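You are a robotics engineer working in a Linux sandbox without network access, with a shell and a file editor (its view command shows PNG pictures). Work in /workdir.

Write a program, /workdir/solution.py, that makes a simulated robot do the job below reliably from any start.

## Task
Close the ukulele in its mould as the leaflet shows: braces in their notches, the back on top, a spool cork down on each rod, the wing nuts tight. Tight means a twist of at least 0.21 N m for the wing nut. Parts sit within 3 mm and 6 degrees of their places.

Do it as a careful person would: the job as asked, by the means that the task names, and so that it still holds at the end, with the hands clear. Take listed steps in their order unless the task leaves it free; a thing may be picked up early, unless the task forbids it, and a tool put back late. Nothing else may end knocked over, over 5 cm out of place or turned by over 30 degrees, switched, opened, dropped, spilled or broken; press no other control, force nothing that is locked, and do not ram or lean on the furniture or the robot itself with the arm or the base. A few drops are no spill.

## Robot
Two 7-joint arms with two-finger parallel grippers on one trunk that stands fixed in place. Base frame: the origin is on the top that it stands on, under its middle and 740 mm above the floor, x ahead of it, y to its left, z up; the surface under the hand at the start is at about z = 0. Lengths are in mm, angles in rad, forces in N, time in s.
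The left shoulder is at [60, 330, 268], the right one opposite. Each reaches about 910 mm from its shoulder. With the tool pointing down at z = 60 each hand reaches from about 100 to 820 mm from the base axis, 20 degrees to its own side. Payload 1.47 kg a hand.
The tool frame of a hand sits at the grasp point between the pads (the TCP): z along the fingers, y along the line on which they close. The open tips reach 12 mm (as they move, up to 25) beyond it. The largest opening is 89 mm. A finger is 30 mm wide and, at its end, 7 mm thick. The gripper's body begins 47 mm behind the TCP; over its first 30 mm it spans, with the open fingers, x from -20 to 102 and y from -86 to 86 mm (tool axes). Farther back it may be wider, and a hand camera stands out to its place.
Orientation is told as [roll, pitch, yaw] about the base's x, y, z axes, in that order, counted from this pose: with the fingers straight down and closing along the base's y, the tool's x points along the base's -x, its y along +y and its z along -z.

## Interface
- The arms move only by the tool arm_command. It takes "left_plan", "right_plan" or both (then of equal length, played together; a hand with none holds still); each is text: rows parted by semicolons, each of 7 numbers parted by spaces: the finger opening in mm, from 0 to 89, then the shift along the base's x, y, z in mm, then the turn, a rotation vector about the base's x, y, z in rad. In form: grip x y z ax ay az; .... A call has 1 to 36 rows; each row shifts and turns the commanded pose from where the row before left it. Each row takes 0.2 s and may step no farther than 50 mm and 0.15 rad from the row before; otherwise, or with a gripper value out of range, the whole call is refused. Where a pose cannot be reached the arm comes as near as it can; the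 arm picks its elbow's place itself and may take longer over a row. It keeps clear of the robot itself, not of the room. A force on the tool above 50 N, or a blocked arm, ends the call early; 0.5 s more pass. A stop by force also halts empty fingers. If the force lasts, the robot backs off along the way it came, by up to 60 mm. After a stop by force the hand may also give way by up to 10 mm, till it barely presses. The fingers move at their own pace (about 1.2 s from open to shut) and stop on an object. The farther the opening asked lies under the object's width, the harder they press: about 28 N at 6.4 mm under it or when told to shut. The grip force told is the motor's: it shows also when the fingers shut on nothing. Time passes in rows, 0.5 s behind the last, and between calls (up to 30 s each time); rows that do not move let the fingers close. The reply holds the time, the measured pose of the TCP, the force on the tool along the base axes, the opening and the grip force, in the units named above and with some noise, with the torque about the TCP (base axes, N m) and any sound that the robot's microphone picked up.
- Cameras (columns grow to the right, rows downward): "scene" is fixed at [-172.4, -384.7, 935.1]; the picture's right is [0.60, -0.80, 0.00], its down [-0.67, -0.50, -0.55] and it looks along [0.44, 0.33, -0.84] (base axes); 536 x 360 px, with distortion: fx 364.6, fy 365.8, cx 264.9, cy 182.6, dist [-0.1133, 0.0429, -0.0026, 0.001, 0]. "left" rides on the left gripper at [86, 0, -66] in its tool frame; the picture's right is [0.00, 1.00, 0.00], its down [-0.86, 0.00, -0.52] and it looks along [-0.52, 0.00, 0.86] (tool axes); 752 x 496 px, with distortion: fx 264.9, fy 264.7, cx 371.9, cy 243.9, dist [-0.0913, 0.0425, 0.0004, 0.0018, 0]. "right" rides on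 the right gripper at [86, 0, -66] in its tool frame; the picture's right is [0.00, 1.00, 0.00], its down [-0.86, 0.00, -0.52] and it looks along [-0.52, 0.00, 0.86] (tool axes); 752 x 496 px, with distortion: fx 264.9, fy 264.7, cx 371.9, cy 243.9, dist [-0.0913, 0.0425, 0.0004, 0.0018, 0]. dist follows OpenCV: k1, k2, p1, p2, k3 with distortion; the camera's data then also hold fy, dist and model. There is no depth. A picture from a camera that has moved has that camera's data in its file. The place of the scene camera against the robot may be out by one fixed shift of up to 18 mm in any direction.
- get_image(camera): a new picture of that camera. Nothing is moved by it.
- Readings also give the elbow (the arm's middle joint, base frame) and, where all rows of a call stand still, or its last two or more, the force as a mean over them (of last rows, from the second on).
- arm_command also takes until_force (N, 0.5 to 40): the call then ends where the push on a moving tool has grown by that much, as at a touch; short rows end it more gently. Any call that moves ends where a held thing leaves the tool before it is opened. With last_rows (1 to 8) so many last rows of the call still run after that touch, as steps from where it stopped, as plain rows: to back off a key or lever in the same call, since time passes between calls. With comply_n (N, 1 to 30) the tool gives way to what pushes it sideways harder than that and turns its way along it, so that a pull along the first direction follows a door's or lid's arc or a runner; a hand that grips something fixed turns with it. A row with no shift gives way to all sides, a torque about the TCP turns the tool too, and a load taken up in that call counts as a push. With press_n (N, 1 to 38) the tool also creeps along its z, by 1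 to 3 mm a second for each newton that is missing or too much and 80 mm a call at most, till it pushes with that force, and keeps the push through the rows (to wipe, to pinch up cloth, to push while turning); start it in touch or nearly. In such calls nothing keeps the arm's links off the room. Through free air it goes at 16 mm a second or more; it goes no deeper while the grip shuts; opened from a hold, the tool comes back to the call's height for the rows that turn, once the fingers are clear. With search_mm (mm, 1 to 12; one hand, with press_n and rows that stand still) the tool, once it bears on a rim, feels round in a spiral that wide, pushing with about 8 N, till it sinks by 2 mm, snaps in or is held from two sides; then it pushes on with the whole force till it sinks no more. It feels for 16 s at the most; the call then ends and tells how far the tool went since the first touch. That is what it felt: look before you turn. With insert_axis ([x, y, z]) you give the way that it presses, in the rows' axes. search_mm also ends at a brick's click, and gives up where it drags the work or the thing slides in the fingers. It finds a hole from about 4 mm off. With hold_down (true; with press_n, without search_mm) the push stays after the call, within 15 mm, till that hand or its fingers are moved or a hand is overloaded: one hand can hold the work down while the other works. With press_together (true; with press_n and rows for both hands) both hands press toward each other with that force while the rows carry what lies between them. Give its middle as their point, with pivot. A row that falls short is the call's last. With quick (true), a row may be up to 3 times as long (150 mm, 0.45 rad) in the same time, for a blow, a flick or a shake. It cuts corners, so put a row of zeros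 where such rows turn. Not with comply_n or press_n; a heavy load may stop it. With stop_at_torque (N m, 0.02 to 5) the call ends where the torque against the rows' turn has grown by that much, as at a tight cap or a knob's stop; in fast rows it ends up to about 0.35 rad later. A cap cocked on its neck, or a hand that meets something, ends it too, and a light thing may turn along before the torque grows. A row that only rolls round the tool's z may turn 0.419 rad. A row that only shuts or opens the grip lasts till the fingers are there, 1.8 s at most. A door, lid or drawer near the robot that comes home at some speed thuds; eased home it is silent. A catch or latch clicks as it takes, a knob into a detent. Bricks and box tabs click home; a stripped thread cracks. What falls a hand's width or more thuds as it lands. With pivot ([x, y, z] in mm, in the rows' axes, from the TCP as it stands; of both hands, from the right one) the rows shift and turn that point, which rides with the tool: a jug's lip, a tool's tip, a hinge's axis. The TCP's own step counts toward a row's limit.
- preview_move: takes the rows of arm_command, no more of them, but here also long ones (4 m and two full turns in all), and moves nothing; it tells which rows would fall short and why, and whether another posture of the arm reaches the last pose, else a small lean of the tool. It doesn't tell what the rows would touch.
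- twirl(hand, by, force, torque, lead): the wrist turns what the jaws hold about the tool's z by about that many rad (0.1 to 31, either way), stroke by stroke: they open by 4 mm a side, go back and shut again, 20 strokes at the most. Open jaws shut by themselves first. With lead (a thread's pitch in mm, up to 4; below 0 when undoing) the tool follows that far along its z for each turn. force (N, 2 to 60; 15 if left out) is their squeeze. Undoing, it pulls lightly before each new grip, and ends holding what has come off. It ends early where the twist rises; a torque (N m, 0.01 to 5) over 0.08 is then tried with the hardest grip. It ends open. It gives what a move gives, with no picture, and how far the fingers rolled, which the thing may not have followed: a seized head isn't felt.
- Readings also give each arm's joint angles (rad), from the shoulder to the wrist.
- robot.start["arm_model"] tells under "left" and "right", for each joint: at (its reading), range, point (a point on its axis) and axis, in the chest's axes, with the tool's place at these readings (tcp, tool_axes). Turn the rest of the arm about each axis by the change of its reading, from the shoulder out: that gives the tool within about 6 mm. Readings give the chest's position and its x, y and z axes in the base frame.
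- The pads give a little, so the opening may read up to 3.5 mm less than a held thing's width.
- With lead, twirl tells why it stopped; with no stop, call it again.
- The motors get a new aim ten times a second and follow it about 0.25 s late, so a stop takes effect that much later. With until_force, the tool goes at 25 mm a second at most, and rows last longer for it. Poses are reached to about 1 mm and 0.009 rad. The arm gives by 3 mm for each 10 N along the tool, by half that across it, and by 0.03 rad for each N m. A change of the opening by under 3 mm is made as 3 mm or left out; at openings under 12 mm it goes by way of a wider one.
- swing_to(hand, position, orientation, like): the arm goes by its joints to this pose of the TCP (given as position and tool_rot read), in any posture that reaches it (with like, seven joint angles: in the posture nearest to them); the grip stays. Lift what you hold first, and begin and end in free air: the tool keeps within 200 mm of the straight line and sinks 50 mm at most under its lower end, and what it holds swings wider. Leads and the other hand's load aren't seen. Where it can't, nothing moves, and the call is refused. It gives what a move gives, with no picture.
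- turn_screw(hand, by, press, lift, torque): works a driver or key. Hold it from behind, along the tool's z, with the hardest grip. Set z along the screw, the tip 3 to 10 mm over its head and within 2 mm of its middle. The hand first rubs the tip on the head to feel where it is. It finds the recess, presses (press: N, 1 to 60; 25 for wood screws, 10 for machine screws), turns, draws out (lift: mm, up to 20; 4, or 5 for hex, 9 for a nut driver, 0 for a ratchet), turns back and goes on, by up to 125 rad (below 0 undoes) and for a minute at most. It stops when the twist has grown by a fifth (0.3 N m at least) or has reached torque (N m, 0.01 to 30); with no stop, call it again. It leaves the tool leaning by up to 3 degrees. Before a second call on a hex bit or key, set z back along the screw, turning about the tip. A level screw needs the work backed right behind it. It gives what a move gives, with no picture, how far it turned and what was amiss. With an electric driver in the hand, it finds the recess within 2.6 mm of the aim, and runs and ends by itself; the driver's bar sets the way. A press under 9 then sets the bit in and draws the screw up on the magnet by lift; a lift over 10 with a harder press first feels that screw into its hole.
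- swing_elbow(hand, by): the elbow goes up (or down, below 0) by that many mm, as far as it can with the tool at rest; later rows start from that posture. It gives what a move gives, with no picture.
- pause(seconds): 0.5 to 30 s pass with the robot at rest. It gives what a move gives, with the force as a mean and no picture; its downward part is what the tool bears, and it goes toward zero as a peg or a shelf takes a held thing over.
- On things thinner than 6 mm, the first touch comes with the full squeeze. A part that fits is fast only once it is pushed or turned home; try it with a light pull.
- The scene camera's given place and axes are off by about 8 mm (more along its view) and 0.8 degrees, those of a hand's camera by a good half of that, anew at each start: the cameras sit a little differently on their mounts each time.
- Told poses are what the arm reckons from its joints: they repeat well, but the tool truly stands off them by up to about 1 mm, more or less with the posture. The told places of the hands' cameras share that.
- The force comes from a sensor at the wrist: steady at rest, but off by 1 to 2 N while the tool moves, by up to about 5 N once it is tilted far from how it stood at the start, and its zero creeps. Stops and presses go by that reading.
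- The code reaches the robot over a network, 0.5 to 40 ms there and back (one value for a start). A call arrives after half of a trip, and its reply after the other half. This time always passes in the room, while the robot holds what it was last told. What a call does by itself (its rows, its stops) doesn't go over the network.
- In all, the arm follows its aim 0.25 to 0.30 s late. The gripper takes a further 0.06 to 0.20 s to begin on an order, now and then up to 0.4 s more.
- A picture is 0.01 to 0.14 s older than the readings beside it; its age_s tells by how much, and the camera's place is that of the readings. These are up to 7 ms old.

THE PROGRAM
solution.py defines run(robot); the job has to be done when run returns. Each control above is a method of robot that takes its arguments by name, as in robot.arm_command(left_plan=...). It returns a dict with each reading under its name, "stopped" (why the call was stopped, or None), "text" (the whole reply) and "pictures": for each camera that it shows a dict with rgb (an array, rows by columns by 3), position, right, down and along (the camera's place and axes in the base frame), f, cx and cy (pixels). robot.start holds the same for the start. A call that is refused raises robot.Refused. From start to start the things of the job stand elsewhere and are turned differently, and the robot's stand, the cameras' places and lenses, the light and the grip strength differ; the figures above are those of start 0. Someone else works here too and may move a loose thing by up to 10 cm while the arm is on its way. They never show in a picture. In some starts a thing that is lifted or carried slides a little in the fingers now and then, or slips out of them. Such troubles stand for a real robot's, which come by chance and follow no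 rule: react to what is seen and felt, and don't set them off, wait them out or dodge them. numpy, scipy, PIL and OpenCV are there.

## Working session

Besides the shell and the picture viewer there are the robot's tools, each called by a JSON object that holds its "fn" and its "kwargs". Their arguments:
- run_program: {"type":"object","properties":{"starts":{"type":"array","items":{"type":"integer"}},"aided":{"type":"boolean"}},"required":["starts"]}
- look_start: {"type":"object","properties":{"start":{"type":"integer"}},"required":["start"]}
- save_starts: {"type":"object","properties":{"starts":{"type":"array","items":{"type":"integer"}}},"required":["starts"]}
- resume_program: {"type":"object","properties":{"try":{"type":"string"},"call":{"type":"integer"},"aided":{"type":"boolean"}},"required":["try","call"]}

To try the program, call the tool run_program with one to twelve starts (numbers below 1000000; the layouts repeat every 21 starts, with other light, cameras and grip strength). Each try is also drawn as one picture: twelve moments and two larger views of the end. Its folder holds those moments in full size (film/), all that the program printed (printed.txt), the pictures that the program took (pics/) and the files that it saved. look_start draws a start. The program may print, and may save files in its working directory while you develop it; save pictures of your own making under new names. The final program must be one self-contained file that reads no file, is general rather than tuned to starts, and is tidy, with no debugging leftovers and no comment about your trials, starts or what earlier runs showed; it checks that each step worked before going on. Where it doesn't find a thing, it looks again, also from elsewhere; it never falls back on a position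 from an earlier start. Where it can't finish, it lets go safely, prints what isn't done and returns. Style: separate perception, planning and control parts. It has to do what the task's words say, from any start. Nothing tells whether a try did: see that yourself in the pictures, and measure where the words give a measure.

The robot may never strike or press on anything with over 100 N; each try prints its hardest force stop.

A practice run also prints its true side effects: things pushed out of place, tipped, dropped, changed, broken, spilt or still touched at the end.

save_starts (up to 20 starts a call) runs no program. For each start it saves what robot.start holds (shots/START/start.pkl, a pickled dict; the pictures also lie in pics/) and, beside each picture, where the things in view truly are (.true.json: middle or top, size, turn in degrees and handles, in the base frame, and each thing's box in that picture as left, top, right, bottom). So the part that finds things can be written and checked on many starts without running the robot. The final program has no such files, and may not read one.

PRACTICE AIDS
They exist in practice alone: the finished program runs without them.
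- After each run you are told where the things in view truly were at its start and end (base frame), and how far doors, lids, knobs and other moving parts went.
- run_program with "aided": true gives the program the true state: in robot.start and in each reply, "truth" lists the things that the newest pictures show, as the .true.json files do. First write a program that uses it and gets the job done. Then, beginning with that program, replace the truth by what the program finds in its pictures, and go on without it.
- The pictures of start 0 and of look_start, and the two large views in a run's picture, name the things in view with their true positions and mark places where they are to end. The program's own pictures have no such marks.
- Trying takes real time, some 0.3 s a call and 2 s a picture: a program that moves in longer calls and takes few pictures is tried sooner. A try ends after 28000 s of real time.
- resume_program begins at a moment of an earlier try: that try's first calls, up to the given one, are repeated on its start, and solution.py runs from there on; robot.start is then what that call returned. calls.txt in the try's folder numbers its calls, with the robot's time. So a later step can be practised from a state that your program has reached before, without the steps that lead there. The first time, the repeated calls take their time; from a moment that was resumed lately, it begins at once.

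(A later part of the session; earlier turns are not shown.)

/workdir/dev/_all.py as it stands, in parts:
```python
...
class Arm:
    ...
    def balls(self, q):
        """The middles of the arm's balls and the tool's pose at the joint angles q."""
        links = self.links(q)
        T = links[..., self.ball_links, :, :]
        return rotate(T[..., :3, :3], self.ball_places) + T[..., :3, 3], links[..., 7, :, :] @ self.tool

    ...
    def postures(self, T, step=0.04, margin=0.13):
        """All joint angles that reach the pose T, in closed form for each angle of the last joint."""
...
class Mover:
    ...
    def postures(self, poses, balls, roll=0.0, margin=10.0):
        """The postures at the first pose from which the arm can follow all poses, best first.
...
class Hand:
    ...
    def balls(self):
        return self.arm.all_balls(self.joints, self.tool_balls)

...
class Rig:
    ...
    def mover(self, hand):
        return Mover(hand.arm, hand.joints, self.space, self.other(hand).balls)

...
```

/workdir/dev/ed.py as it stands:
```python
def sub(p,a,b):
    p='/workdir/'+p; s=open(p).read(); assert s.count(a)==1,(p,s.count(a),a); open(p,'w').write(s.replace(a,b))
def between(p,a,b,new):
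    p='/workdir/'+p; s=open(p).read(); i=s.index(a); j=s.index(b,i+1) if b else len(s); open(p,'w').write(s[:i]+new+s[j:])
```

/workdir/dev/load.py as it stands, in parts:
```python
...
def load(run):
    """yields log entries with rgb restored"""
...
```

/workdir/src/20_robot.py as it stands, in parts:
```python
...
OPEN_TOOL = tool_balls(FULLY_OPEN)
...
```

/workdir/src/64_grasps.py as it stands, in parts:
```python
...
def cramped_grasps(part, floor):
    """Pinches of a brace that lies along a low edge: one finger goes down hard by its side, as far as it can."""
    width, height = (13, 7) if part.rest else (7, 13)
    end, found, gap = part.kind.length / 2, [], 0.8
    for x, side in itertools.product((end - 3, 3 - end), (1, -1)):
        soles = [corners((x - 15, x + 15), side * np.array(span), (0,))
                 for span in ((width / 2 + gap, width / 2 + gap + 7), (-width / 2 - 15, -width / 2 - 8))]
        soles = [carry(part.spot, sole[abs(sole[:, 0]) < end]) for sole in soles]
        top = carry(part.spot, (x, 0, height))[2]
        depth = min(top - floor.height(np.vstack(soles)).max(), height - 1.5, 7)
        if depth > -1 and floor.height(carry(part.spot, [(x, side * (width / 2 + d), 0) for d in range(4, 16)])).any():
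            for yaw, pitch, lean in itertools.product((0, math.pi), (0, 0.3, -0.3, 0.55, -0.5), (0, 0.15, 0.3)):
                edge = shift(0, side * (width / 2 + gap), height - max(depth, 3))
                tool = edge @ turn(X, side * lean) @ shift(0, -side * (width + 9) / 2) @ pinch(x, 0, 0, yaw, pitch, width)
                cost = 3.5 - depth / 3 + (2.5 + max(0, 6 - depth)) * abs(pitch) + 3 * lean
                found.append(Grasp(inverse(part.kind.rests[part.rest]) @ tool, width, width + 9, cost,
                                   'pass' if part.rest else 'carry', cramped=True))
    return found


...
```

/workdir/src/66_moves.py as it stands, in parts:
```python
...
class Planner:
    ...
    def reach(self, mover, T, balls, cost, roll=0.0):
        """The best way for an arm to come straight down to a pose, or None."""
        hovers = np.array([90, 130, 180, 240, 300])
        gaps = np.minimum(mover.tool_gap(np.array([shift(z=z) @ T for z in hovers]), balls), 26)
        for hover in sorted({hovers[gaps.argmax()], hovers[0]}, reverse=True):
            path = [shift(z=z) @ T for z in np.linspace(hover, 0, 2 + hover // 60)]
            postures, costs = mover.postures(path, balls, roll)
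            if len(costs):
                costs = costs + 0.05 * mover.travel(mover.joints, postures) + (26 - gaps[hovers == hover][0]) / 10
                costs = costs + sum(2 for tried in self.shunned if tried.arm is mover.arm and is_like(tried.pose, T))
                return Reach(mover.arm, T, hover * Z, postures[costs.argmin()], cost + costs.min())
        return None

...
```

```bash
cd /workdir && ls dev *.py; ls runs | head -20; for r in runs/007_start0 runs/008_start0; do echo == $r; tail -45 $r/solution.py | cut -c1-220; tail -30 $r/printed.txt | cut -c1-200; done
```

```text
dump.py
solution.py

dev:
_all.py
am.py
am2.py
c1.py
c2.py
c3.py
c4.py
c5.py
cal0.pkl
d1.py
d2.py
e1.py
e2.py
e3.py
e4.py
e5.py
e6.py
ed.py
fake.py
fake2.py
g1.py
hm.py
kin.py
lib0.py
lib1.py
load.py
m1.py
m2.py
mk.sh
mont.py
o2.py
o3.py
o4.py
ortho.py
p1.py
p2.py
p3.py
rec.py
sfm.py
sph.py
sph2.py
sv.py
t1.py
x1.py
x2.py
x3.py
003_start0
004_start0
005_start0
006_start0
007_start0
008_start0
009_start0
009_start14
009_start19
009_start8
010_start22
010_start23
010_start24
010_start25
010_start26
010_start27
010_start28
010_start29
010_start30
010_start31
== runs/007_start0
                if show or s.last['stopped']: print('swing',h,p,s.last[h+'_position'],q.round(2),np.round(s.last[h+'_joint angles'],2),'t %.1f'%(s.last['time']-t),s.last['stopped'])
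                return True
            except s.r.Refused as e:
                print('refused',h,p,q.round(2),e)
                if len(tried)>4: return False
    def by(s,h,d,**kw): return s.go(h,s.cmd[h][0]+d,**kw)
    def shut(s,h,g,show=True):
        s.go(h,grip=g)
        if show: print('grip',g,'->',s.last[h+'_opening'],s.last[h+'_finger_force'],s.last[h+'_contact_force'])
    def tell(s,name):
        r=s.r.get_image(camera='scene')
        print([(t['name'],t['centre'],t['yaw'],t['tilt'],t['foot_top_z']) for t in r.get('truth',[]) if name in t['name']])
def tip(w): return 12+math.sqrt(55**2-(35.465-(88.9-w)/2)**2)-42.04
MC=np.array([308.4,90.0]); D=math.radians
def run(robot):
    b=Bot2(robot); h='right'
    b.go(h,[500,-230,70]); b.pic(h,'121'); b.go(h,[520,-230,45]); b.pic(h,'121'); b.by(h,[0,0,120])
    R=rpy(0,0,D(-10))
    b.shut(h,46,False); b.swing(h,[466,-168,170],R,show=True); b.go(h,[466,-168,70]); b.go(h,[466,-168,30],step=15,show=True); b.shut(h,22); b.pic(h,'held')
    b.go(h,[466,-168,160],step=25)
    rod=np.array([217.9,35.3])
    b.go(h,[*rod,160],rpy(0,0,D(-90)));b.go(h,[*rod,134],show=True); b.pic(h,'over')
    b.go(h,[*rod,115],step=2,until_force=4,show=True); b.pic(h,'on')
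    for k in range(3):
        r=robot.twirl(hand=h,by=20,lead=1.0,torque=0.3)
        print([l for l in r['text'].split('\n') if not l.startswith('left') and not l.startswith('chest')]); b.last=r; b.cmd[h]=b.pose(h)
        d=b.pic(h,'tw'); print([t for t in d['read']['truth'] if 'nut' in t['name']][:1])
        if r['stopped']: break
    b.shut(h,46); b.by(h,[0,0,50]); b.pic(h,'done'); b.tell('nut')
    for c,yaw,st,az,th in [((199,-119),-173,(455,-150),180,62)]:
        a=np.array([math.cos(D(yaw-90)),math.sin(D(yaw-90)),0]); R=rpy(0,0,D(yaw+90))
        hub=np.r_[c,7]-8.5*a
        p=hub+a*(12.5+8); p[2]=25.7
        b.shut(h,46,False); b.swing(h,[p[0],p[1],170],R,show=True); b.go(h,[p[0],p[1],70]); b.go(h,p+[0,0,0],step=15,show=True); b.shut(h,22); b.pic(h,'held')
        inh=R.T@(hub-b.pose(h)[0]); print(inh)
        b.go(h,[p[0],p[1],170],step=25,show=True)
        R2=Rz(D(az))@Ry(D(th))@R0
        low=inh+[0,0,6.5]
        p2=np.r_[st,0]-R2@low
        b.swing(h,p2+[0,0,170],rpy(0,0,D(az)),show=True)
        b.swing(h,p2+[0,0,130],R2,show=True)
        b.go(h,p2+[0,0,8],step=25,show=True,until_force=8); print(b.last[h+'_joint angles'],b.last[h+'_elbow']);b.pic(h,'low')
        b.go(h,p2+[0,0,-3],step=2,until_force=2,show=True); b.pic(h,'down'); b.pic('scene')
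        b.shut(h,44); b.pic(h,'open'); b.by(h,[0,0,130],step=20); b.tell('nut')
    b.save()
swing right [466, -168, 170] [466.1, -167.7, 170.1] [ 0.18 -0.04  0.19  2.26  0.01  0.92 -2.59] [ 0.38 -0.04  0.01  2.26 -0.    0.92 -2.58] t 1.2 None
go right [ 466 -168   30] -> [ 466.4 -167.8   30.3] err 0.5 0.003 F [0.5, 0.6, -0.1] open 46.8 0.1 None
grip 22 -> 32.9 27.4 [0.5, 0.6, -0.2]
go right [217.9  35.3 134. ] -> [218.2  34.8 134.2] err 0.6 0.006 F [0.3, 0.6, -0.9] open 32.9 27.9 None
go right [217.9  35.3 115. ] -> [217.9  34.7 126.8] err 11.8 0.007 F [0.0, 0.4, -0.2] open 32.9 27.7 stopped in row 6 (right hand): the force on the tool changed by as much as was asked; the commanded
['time: 278.8', 'right_position: [217.8, 34.8, 124.4]', 'right_tool_rot: [0.009, 0.005, 0.864]', 'right_contact_force: [-0.2, 0.4, -0.5]', 'right_mean force: [-0.21, 0.45, -0.57]', 'right_ft_torque: [
[{'name': 'wing nut', 'centre': [218.0, 35.0, 102.0], 'size': [33.0, 14.0, 17.0], 'yaw': 140.0, 'tilt': 0, 'foot_top_z': [93.0, 110.0]}]
['time: 343.8', 'right_position: [217.9, 34.8, 121.1]', 'right_tool_rot: [0.024, 0.012, 0.855]', 'right_contact_force: [-0.2, 0.1, -0.3]', 'right_mean force: [-0.23, 0.12, -0.13]', 'right_ft_torque: [
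[{'name': 'wing nut', 'centre': [218.0, 35.0, 99.0], 'size': [33.0, 14.0, 17.0], 'yaw': -40.0, 'tilt': 0, 'foot_top_z': [91.0, 108.0]}]
['time: 385.1', 'right_position: [218.8, 35.4, 117.7]', 'right_tool_rot: [-0.012, -0.021, -2.799]', 'right_contact_force: [-0.3, -2.3, 1.1]', 'right_mean force: [-0.01, -0.86, 0.12]', 'right_ft_torque
[{'name': 'wing nut', 'centre': [218.0, 35.0, 99.0], 'size': [33.0, 14.0, 17.0], 'yaw': -178.0, 'tilt': 0, 'foot_top_z': [91.0, 108.0]}]
grip 46 -> 46.0 0.0 [-0.4, 0.1, -0.1]
[('wing nut', [218.0, 35.0, 99.0], -178.0, 0, [91.0, 108.0]), ('wing nut', [199.0, -119.0, 7.0], -173.0, 90, [0.0, 14.0]), ('wing nut', [54.0, -220.0, 7.0], 164.0, 90, [0.0, 14.0]), ('wing nut', [472.
swing right [np.float64(197.53756787913824), np.float64(-107.08944618030412), 170] [197.3, -107.3, 170.5] [ 1.02 -0.7  -0.    2.81 -0.    1.03 -0.67] [ 1.   -0.7   0.01  2.81  0.01  1.03 -0.68] t 2.2 
go right [ 197.5 -107.1   25.7] -> [ 197.2 -107.6   25.7] err 0.6 0.002 F [-0.5, -0.4, -0.3] open 46.0 0.1 None
grip 22 -> 32.9 27.1 [-0.3, -0.1, -0.1]
[-20.22071324   0.27364407  18.9       ]
go right [ 197.5 -107.1  170. ] -> [ 197.2 -107.9  170. ] err 0.9 0.002 F [-0.3, -0.4, 0.0] open 32.9 27.2 None
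swing right [ 442.06618099 -149.72635593  199.77840778] [441.8, -150.3, 200.1] [ 0.48 -0.12 -0.04  2.26 -0.01  1.    0.45] [ 0.48 -0.12 -0.04  2.26 -0.01  1.    0.45] t 2.0 None
refused right [ 442.06618099 -149.72635593  159.77840778] [ 0.97  0.22 -0.    2.82  1.02 -1.03 -0.09] it found no way there; nothing moved
swing right [ 442.06618099 -149.72635593  159.77840778] [442.0, -149.7, 159.7] [ 0.61 -0.26  0.01  2.78 -2.12  0.64  2.55] [ 0.59 -0.26  0.03  2.78 -2.11  0.63  2.54] t 3.3 None
go right [ 442.1 -149.7   37.8] -> [ 442.  -149.6   37.6] err 0.2 0.004 F [-0.5, -0.3, -0.3] open 32.9 27.0 None
[0.625, 0.234, 0.073, 2.717, -2.36, 0.955, 2.979] [154.1, -257.0, 541.0]
go right [ 442.1 -149.7   26.8] -> [ 442.6 -149.5   30.2] err 3.5 0.004 F [-0.1, -0.2, 0.1] open 32.9 26.5 stopped in row 6 (right hand): the force on the tool changed by as much as was asked; the com
grip 44 -> 43.6 0.0 [-0.3, -0.3, -0.2]
[('wing nut', [218.0, 35.0, 99.0], -178.0, 0, [91.0, 108.0]), ('wing nut', [448.0, -150.0, 9.0], 90.0, 0, [0.0, 17.0]), ('wing nut', [590.0, -121.0, 7.0], -38.0, 90, [0.0, 14.0]), ('wing nut', [472.0,
== runs/008_start0
        tried=[]
        for q in Q:
            if any(abs(q-x).max()<.4 for x in tried): continue
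            tried.append(q)
            try:
                s.last=s.r.swing_to(hand=h,position=[float(v) for v in p],orientation=Rot.from_matrix(R@R0).as_euler('xyz').tolist(),like=q.tolist())
                s.cmd[h]=(np.array(p,float),R)
                if show or s.last['stopped']: print('swing',h,p,s.last[h+'_position'],q.round(2),np.round(s.last[h+'_joint angles'],2),'t %.1f'%(s.last['time']-t),s.last['stopped'])
                return True
            except s.r.Refused as e:
                print('refused',h,p,q.round(2),e)
                if len(tried)>4: return False
    def by(s,h,d,**kw): return s.go(h,s.cmd[h][0]+d,**kw)
    def shut(s,h,g,show=True):
        s.go(h,grip=g)
        if show: print('grip',g,'->',s.last[h+'_opening'],s.last[h+'_finger_force'],s.last[h+'_contact_force'])
    def tell(s,name):
        r=s.r.get_image(camera='scene')
        print([(t['name'],t['centre'],t['yaw'],t['tilt'],t['foot_top_z']) for t in r.get('truth',[]) if name in t['name']])
def tip(w): return 12+math.sqrt(55**2-(35.465-(88.9-w)/2)**2)-42.04
MC=np.array([308.4,90.0]); D=math.radians
def run(robot):
    b=Bot2(robot); h='right'
    def txt(rows): return '; '.join(' '.join('%.5f'%v for v in r) for r in rows)
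    def show(tag):
        r=b.last; print(tag,'t',r['time'],r[h+'_position'],r[h+'_tool_rot'][2],'F',r[h+'_contact_force'],'T',r[h+'_ft_torque'],'o',r[h+'_opening'],r[h+'_finger_force'],'q7',r[h+'_joint angles'][6],(r['stopped'] or '')[:9
    R=rpy(0,0,D(-90)); c=[448,-150]
    b.shut(h,22,False); b.swing(h,[*c,170],rpy(0,0,D(-180)),show=True); b.swing(h,[*c,170],R,show=True); b.go(h,[*c,70]); b.go(h,[*c,33.7],step=15,show=True); b.shut(h,0); b.pic(h,'held')
    b.go(h,[*c,165],step=25)
    rod=np.array([308.4,-41.1])
    b.go(h,[*rod,165],rpy(0,0,D(-10)));b.go(h,[*rod,137],show=True); b.pic(h,'over')
    b.go(h,[*rod,118],step=2,until_force=4,show=True); b.pic(h,'on')
    b.by(h,[0,0,-1]); show('pressed')
    for k in range(16):
        b.last=robot.arm_command(right_plan=txt([[0,0,0,-.5/8,0,0,-math.pi/8]]*8),stop_at_torque=.06); show('turn%d'%k)
        if b.last['stopped']: break
        b.last=robot.arm_command(right_plan=txt([[42,0,0,0,0,0,0]]*1+[[42,0,0,0,0,0,math.pi/8]]*8+[[42,0,0,0,0,0,0],[0,0,0,0,0,0,0]])); show('back')
        if k in(0,1,5): b.tell('nut')
    print(b.last['text'])
    b.tell('nut')
    for k in range(25):
        b.last=robot.arm_command(right_plan=txt([[0,0,0,0,0,0,-.06]])); show('tight%d'%k)
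        if 'crack' in b.last['text']: print(b.last['text'][-300:]); break
    b.cmd[h]=b.pose(h); b.shut(h,42); b.by(h,[0,0,50]); b.pic(h,'done'); b.tell('nut')
    b.save()
stops so far: 2, the hardest at 50 N
stopped in row 8 (right hand): the torque grew by the amount asked; the commanded pose is now the measured one
[('wing nut', [218.0, 35.0, 99.0], -178.0, 0, [91.0, 108.0]), ('wing nut', [308.0, -40.0, 99.0], 175.0, 0, [91.0, 108.0]), ('wing nut', [472.0, -227.0, 9.0], -109.0, 0, [0.0, 17.0])]
tight0 t 519.4 [308.0, -40.4, 120.4] 2.941 F [-1.1, 0.2, 0.5] T [0.0, -0.15, 0.01] o 13.7 27.9 q7 0.991  None
tight1 t 520.1 [308.1, -40.4, 120.4] 2.88 F [-0.4, 0.2, -0.1] T [0.03, -0.08, 0.0] o 13.2 28.4 q7 1.051  None
tight2 t 520.9 [308.1, -40.4, 120.4] 2.822 F [-0.4, -0.1, -0.2] T [0.04, -0.05, -0.03] o 13.2 27.9 q7 1.107  None
tight3 t 521.7 [308.2, -40.4, 120.4] 2.757 F [-0.1, 0.3, 0.1] T [0.04, -0.05, 0.01] o 12.8 27.9 q7 1.171  None
tight4 t 522.5 [308.2, -40.4, 120.4] 2.704 F [-0.5, -0.5, 0.6] T [0.0, -0.08, 0.05] o 12.8 27.9 q7 1.223  None
tight5 t 523.2 [308.1, -40.4, 120.4] 2.644 F [-0.3, -0.2, -0.1] T [-0.03, -0.12, 0.04] o 12.8 27.8 q7 1.281  None
tight6 t 524.0 [308.1, -40.4, 120.4] 2.577 F [-1.0, -0.7, 0.5] T [0.05, -0.11, 0.06] o 12.8 27.7 q7 1.347  None
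tight7 t 524.8 [308.2, -40.4, 120.4] 2.522 F [0.3, 0.1, -0.4] T [-0.01, -0.04, 0.09] o 12.8 28.0 q7 1.403  None
tight8 t 525.6 [308.2, -40.4, 120.4] 2.464 F [-0.6, -0.1, 0.4] T [-0.04, 0.02, 0.08] o 12.8 27.6 q7 1.457  None
tight9 t 526.3 [308.2, -40.4, 120.3] 2.407 F [0.0, -0.5, 0.0] T [0.04, -0.1, 0.12] o 12.8 28.3 q7 1.515  None
tight10 t 527.1 [308.2, -40.4, 120.3] 2.349 F [-0.8, -0.9, 0.7] T [0.08, -0.15, 0.15] o 12.8 27.7 q7 1.573  None
tight11 t 527.9 [308.2, -40.4, 120.3] 2.288 F [-0.4, -0.5, 0.2] T [0.05, -0.02, 0.18] o 12.8 28.3 q7 1.632  None
tight12 t 528.7 [308.2, -40.4, 120.3] 2.225 F [-0.1, 0.2, -0.2] T [-0.13, -0.12, 0.27] o 12.8 28.0 q7 1.693  None
tight13 t 529.4 [308.2, -40.4, 120.3] 2.171 F [-1.3, -0.4, 0.3] T [0.03, -0.16, 0.37] o 13.2 27.6 q7 1.745  None
tight14 t 530.2 [308.2, -40.4, 120.3] 2.108 F [-1.0, -1.3, 1.1] T [0.11, 0.01, 0.32] o 13.2 28.5 q7 1.808  None
tight15 t 531.0 [308.1, -40.4, 120.3] 2.053 F [0.1, -0.8, -0.1] T [0.16, 0.06, 0.36] o 13.2 28.2 q7 1.864  None
tight16 t 531.8 [308.2, -40.4, 120.3] 1.996 F [-0.2, -0.2, 0.0] T [0.08, 0.01, 0.49] o 13.2 27.8 q7 1.92  None
tight17 t 532.5 [308.2, -40.4, 120.3] 1.934 F [-0.9, -0.1, 0.2] T [-0.03, -0.09, 0.57] o 13.2 28.3 q7 1.979  None
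tight18 t 533.3 [308.2, -40.4, 120.3] 1.876 F [-0.1, -1.1, 0.0] T [-0.15, -0.21, 0.52] o 13.7 27.6 q7 2.039  None
tight19 t 534.1 [308.2, -40.4, 120.3] 1.819 F [-0.5, -0.5, 0.1] T [0.16, 0.01, 0.61] o 13.7 28.1 q7 2.096  None
tight20 t 534.8 [308.2, -40.4, 120.3] 1.759 F [-1.2, -0.1, 0.8] T [-0.08, -0.16, 0.71] o 13.7 28.0 q7 2.155  None
tight21 t 535.6 [308.2, -40.3, 120.3] 1.696 F [0.0, -1.6, 0.0] T [-0.15, -0.2, 0.61] o 13.7 27.8 q7 2.217  None
tight22 t 536.4 [308.2, -40.3, 120.3] 1.641 F [0.1, -1.6, -0.2] T [-0.09, -0.21, 0.67] o 13.7 27.5 q7 2.274  None
tight23 t 537.2 [308.1, -40.3, 120.3] 1.585 F [-0.8, -0.8, 0.0] T [0.25, -0.04, 0.84] o 13.9 27.8 q7 2.328  None
tight24 t 537.9 [308.2, -40.3, 120.3] 1.522 F [0.0, -1.4, 0.6] T [-0.23, -0.16, 0.79] o 13.9 27.5 q7 2.393  None
grip 42 -> 41.5 0.1 [-0.5, 0.1, -0.2]
[('wing nut', [218.0, 35.0, 99.0], -178.0, 0, [91.0, 108.0]), ('wing nut', [308.0, -40.0, 99.0], 107.0, 0, [91.0, 108.0]), ('wing nut', [54.0, -220.0, 7.0], 164.0, 90, [0.0, 14.0]), ('wing nut', [590.
```

```bash
cd /workdir && head -48 runs/008_start0/printed.txt | cut -c1-200; grep -n "def go" -A22 dev/lib0.py | cut -c1-200
```

```text
swing right [448, -150, 170] [448.3, -149.7, 170.4] [ 0.3  -0.07  0.13  2.29  0.01  0.92  0.43] [ 0.41 -0.07  0.02  2.29  0.    0.92  0.43] t 3.1 None
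swing right [448, -150, 170] [448.7, -150.1, 170.0] [ 0.47 -0.07 -0.04  2.29 -0.    0.92 -1.13] [ 0.45 -0.07 -0.02  2.29 -0.    0.92 -1.13] t 2.5 None
go right [ 448.  -150.    33.7] -> [ 447.5 -150.1   33.8] err 0.5 0.003 F [-0.5, 0.1, 0.0] open 21.6 0.0 None
grip 0 -> 2.9 25.2 [-0.6, 0.1, -0.1]
go right [308.4 -41.1 137. ] -> [308.  -40.5 137.6] err 0.9 0.005 F [-0.9, -0.3, -0.1] open 2.9 25.8 None
go right [308.4 -41.1 118. ] -> [308.1 -40.1 130.6] err 12.6 0.005 F [-0.4, 0.5, -0.1] open 2.9 24.7 stopped in row 5 (right hand): the force on the tool changed by as much as was asked; the commanded
pressed t 430.4 [308.1, -40.1, 130.6] -0.178 F [1.9, 1.3, 1.4] T [0.01, -0.03, -0.01] o 2.9 25.0 q7 -2.124  None
turn0 t 433.8 [308.1, -40.2, 130.1] 2.967 F [1.9, 1.7, 1.8] T [0.04, -0.06, 0.01] o 3.1 25.1 q7 0.965  None
back t 438.2 [308.0, -40.4, 129.4] -0.173 F [-0.2, 1.9, 0.9] T [0.08, -0.12, 0.01] o 2.9 25.4 q7 -2.138  None
[('wing nut', [218.0, 35.0, 99.0], -178.0, 0, [91.0, 108.0]), ('wing nut', [308.0, -40.0, 105.0], -10.0, 0, [96.0, 113.0]), ('wing nut', [472.0, -227.0, 9.0], -109.0, 0, [0.0, 17.0])]
turn1 t 440.5 [308.1, -40.5, 128.6] 2.963 F [1.8, 1.9, 2.0] T [0.08, -0.01, 0.02] o 3.1 25.4 q7 0.962  None
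back t 444.9 [308.6, -40.6, 128.6] -0.174 F [0.2, 2.6, 1.0] T [0.07, -0.1, -0.04] o 3.1 25.5 q7 -2.138  None
[('wing nut', [218.0, 35.0, 99.0], -178.0, 0, [91.0, 108.0]), ('wing nut', [308.0, -40.0, 104.0], 170.0, 0, [96.0, 113.0]), ('wing nut', [472.0, -227.0, 9.0], -109.0, 0, [0.0, 17.0])]
turn2 t 448.0 [307.6, -40.4, 128.1] 2.962 F [-1.7, 2.4, 2.9] T [0.05, -0.13, 0.02] o 3.1 25.0 q7 0.963  None
back t 453.1 [308.5, -40.6, 128.3] -0.173 F [-0.1, 1.9, 2.0] T [0.01, -0.16, -0.01] o 2.9 25.4 q7 -2.14  None
turn3 t 456.8 [307.9, -40.2, 127.7] 2.969 F [-1.8, 1.9, 3.4] T [0.06, -0.1, 0.03] o 3.1 25.3 q7 0.955  None
back t 461.7 [308.5, -40.4, 127.9] -0.171 F [0.0, 1.1, 2.5] T [0.06, -0.11, -0.01] o 2.9 25.0 q7 -2.142  None
turn4 t 465.9 [307.8, -40.4, 127.0] 2.961 F [-2.5, 0.7, 5.7] T [0.05, -0.08, 0.02] o 3.1 25.2 q7 0.962  None
back t 470.7 [308.6, -40.4, 127.0] -0.171 F [-0.8, 0.2, 3.1] T [0.0, -0.11, -0.05] o 2.9 25.3 q7 -2.142  None
turn5 t 473.3 [307.6, -40.3, 126.5] 2.971 F [-3.6, -0.2, 5.1] T [0.01, -0.11, 0.02] o 3.1 25.6 q7 0.949  None
back t 478.2 [308.2, -40.5, 126.7] -0.171 F [-0.9, -0.4, 3.3] T [0.06, -0.14, -0.01] o 2.9 25.3 q7 -2.142  None
[('wing nut', [218.0, 35.0, 99.0], -178.0, 0, [91.0, 108.0]), ('wing nut', [308.0, -40.0, 102.0], 170.0, 0, [94.0, 111.0]), ('wing nut', [472.0, -227.0, 9.0], -109.0, 0, [0.0, 17.0])]
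turn6 t 481.2 [308.0, -40.4, 126.2] 2.974 F [-3.5, -0.3, 5.6] T [0.01, -0.07, 0.02] o 3.1 25.3 q7 0.953  None
back t 486.0 [308.1, -40.6, 124.1] -0.173 F [-0.3, 2.8, 0.1] T [0.04, -0.13, -0.01] o 13.7 28.1 q7 -2.142  None
turn7 t 489.0 [307.3, -40.2, 126.3] 2.972 F [-4.3, -0.1, 7.9] T [-0.01, -0.04, 0.02] o 3.1 24.9 q7 0.953  None
back t 493.8 [308.3, -40.3, 123.3] -0.171 F [-0.1, 2.6, 0.1] T [0.04, -0.1, 0.0] o 13.7 28.0 q7 -2.145  None
turn8 t 496.8 [308.2, -40.3, 122.8] 2.962 F [1.6, 1.9, 0.0] T [0.0, -0.14, -0.01] o 13.7 27.8 q7 0.969  None
back t 501.0 [307.8, -40.3, 122.4] -0.169 F [-0.1, 1.3, -0.1] T [0.07, -0.08, 0.01] o 13.7 27.0 q7 -2.143  None
turn9 t 503.6 [308.1, -40.4, 121.9] 2.969 F [1.4, 2.1, 0.0] T [0.08, -0.12, 0.0] o 13.7 27.4 q7 0.96  None
back t 507.9 [308.2, -40.6, 121.7] -0.169 F [0.1, 2.6, -0.3] T [0.05, -0.09, -0.01] o 13.7 28.5 q7 -2.142  None
turn10 t 511.3 [308.0, -40.5, 121.2] 2.967 F [-1.9, 2.4, -0.2] T [0.01, -0.09, 0.01] o 13.7 27.0 q7 0.96  None
back t 515.7 [308.1, -40.6, 121.2] -0.171 F [-0.7, 2.1, -0.2] T [0.03, -0.16, 0.01] o 13.7 28.0 q7 -2.149  None
turn11 t 518.6 [308.2, -40.4, 120.4] 2.991 F [-0.1, 1.2, 0.0] T [-0.01, -0.11, -0.09] o 13.7 27.7 q7 0.941 stopped in row 8 (right hand): the torque grew by the amount asked; the commanded pose is  No
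time: 518.6
left_position: [300.0, 400.3, 299.9]
left_tool_rot: [0.001, 0.0, 0.0]
left_contact_force: [0.5, -0.8, -0.3]
left_ft_torque: [0.14, 0.09, 0.0]
left_opening: 40.0
left_finger_force: 0.0
left_joint angles: [-0.291, -0.806, 0.005, 2.492, 0.002, 1.457, 2.854]
left_elbow: [-108.0, 279.1, 509.0]
right_position: [308.2, -40.4, 120.4]
right_tool_rot: [0.0, 0.002, 2.991]
right_contact_force: [-0.1, 1.2, 0.0]
right_ft_torque: [-0.01, -0.11, -0.09]
right_opening: 13.7
right_finger_force: 27.7
19:    def go(s,h,p=None,R=None,grip=None,step=45,rstep=.14,show=False,**kw):
20-        if p is None:p=s.cmd[h][0]
21-        if R is None:R=s.cmd[h][1]
22-        if grip is None: grip=s.grip[h]
23-        s.grip[h]=grip
24-        rows=s.rows(h,p,R,grip,step,rstep)
25-        for i in range(0,len(rows),36):
26-            txt='; '.join(' '.join('%.5f'%v for v in r) for r in rows[i:i+36])
27-            s.last=s.r.arm_command(**{h+'_plan':txt},**kw)
28-            if s.last['stopped']: break
29-        s.cmd[h]=(np.array(p,float),R)
30-        pm,Rm=s.pose(h)
31-        e=np.linalg.norm(pm-p); ea=Rot.from_matrix(Rm@R.T).magnitude()
32-        if s.last['stopped'] or e>3 or show:
33-            print('go',h,np.round(p,1),'->',pm,'err %.1f %.3f'%(e,ea),'F',s.last[h+'_contact_force'],'open',s.last[h+'_opening'],s.last[h+'_finger_force'],s.last['stopped'])
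34-        if s.last['stopped'] or e>3: s.cmd[h]=(pm,Rm)
35-        return s.last
36-    def pic(s,h,tag=''):
37-        r=s.r.get_image(camera=h)
38-        d=dict(r['pictures'][h]); d['tag']=tag; d['cam']=h
39-        d['read']={k:v for k,v in r.items() if k not in('pictures','text')}
40-        d['last']={k:v for k,v in s.last.items() if k not in('pictures','text','truth')}
41-        s.shots.append(d); return d
```

```bash
cd /workdir && export OMP_NUM_THREADS=1 OPENBLAS_NUM_THREADS=1 && python3 - <<'E'
import sys; sys.path.insert(0,'dev')
from ed import *
sub('src/66_moves.py','postures, costs = mover.postures(path, balls, roll)','postures, costs = mover.postures(path, balls[:len(OPEN_TOOL)], roll)')
sub('src/64_grasps.py','cost = 3.5 - depth / 3','cost = 6 - depth / 3')
E
head -5 runs/013_start39/calls.txt | cut -c1-250; tail -3 runs/013_start39/calls.txt | cut -c1-250; python3 - <<'E'
import pickle
L=pickle.load(open('/workdir/runs/013_start39/log.pkl','rb')); print(len(L),sum(l[0]=='note' for l in L),sum('refused' in l[2] for l in L))
print(L[1][2].keys())
E
(python3 dev/p1.py 5 22 23 26 27 28 30 > v/p1a.txt 2>&1 &) ; python3 dev/p1.py 5 35 37 39 40 41 > v/p1b.txt 2>&1; sleep 20; cat v/p1a.txt v/p1b.txt
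```

```text
1 0.8 s arm_command
2 1.5 s arm_command
3 2.6 s swing_to
4 2.6 s get_image
5 4.0 s swing_to
55 98.9 s get_image
56 102.4 s swing_to
57 102.4 s get_image
58 0 0
dict_keys(['stopped', 'text', 'time', 'left_position', 'left_tool_rot', 'left_contact_force', 'left_mean force', 'left_ft_torque', 'left_opening', 'left_finger_force', 'left_joint angles', 'left_elbow', 'right_position', 'right_tool_rot', 'right_contact_force', 'right_mean force', 'right_ft_torque', 'right_opening', 'right_finger_force', 'right_joint angles', 'right_elbow', "right joints allow a turn about the tool's z of", 'chest position', 'chest axes', 'truth', 'pictures'])
Traceback (most recent call last):
  File "/workdir/dev/p1.py", line 3, in <module>
    from sv import *
  File "/workdir/dev/sv.py", line 5, in <module>
    KINDS={k.name:k for k in S.BRACES+[S.BACK,S.SPOOL,S.NUT,S.BRACE_REST]}
                             ^^^^^^^^
AttributeError: module 'sol' has no attribute 'BRACES'
35 short brace [229. 684.] r1 L cost 11.4 (2.5,2.4) pitch -9 op 22 hov 90/0 q5 -0.0/1.0 -> PASS short brace [220.   0.] r0 R cost 6.5 (1.9,1.6) pitch 0 op 30 hov 56/90 q5 -2.2/0.1 -> RELAY [127.  50.] t 1
35 wing nut [130. 379.] r1 L cost 14.6 (6.0,0.9) pitch -17 op 46 hov 90/90 q5 2.6/-0.0 -> RELAY [ 63. 642.] t 1
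35 moves 23 relays 3 swings 81 time 22
37 short brace [173. 324.] r0 R cost 8.5 (7.0,1.5) pitch 13 op 24 hov 90/90 q5 0.2/0.2 -> seat t 1
37 moves 22 relays 3 swings 75 time 22
39 long brace [237.  61.] r0 L cost 14.9 (9.2,3.6) pitch 31 op 16 hov 130/90 q5 -0.2/-0.3 -> cramped [129. -29.] t 2
39 moves 21 relays 2 swings 87 time 33
40 middle brace [169. 108.] r1 R cost 14.1 (5.2,2.8) pitch -0 op 22 hov 90/0 q5 0.1/-1.6 -> PASS middle brace [300.   0.] r0 L cost 6.1 (1.3,1.2) pitch 0 op 30 hov 56/90 q5 1.0/0.0 -> RELAY [448. 379.] t 4
40 moves 21 relays 1 swings 73 time 23
41 wing nut [474.   3.] r1 L cost 14.6 (5.3,0.6) pitch -0 op 47 hov 180/90 q5 -0.0/-0.0 -> RELAY [400. 306.] t 1
41 moves 20 relays 1 swings 80 time 24
```

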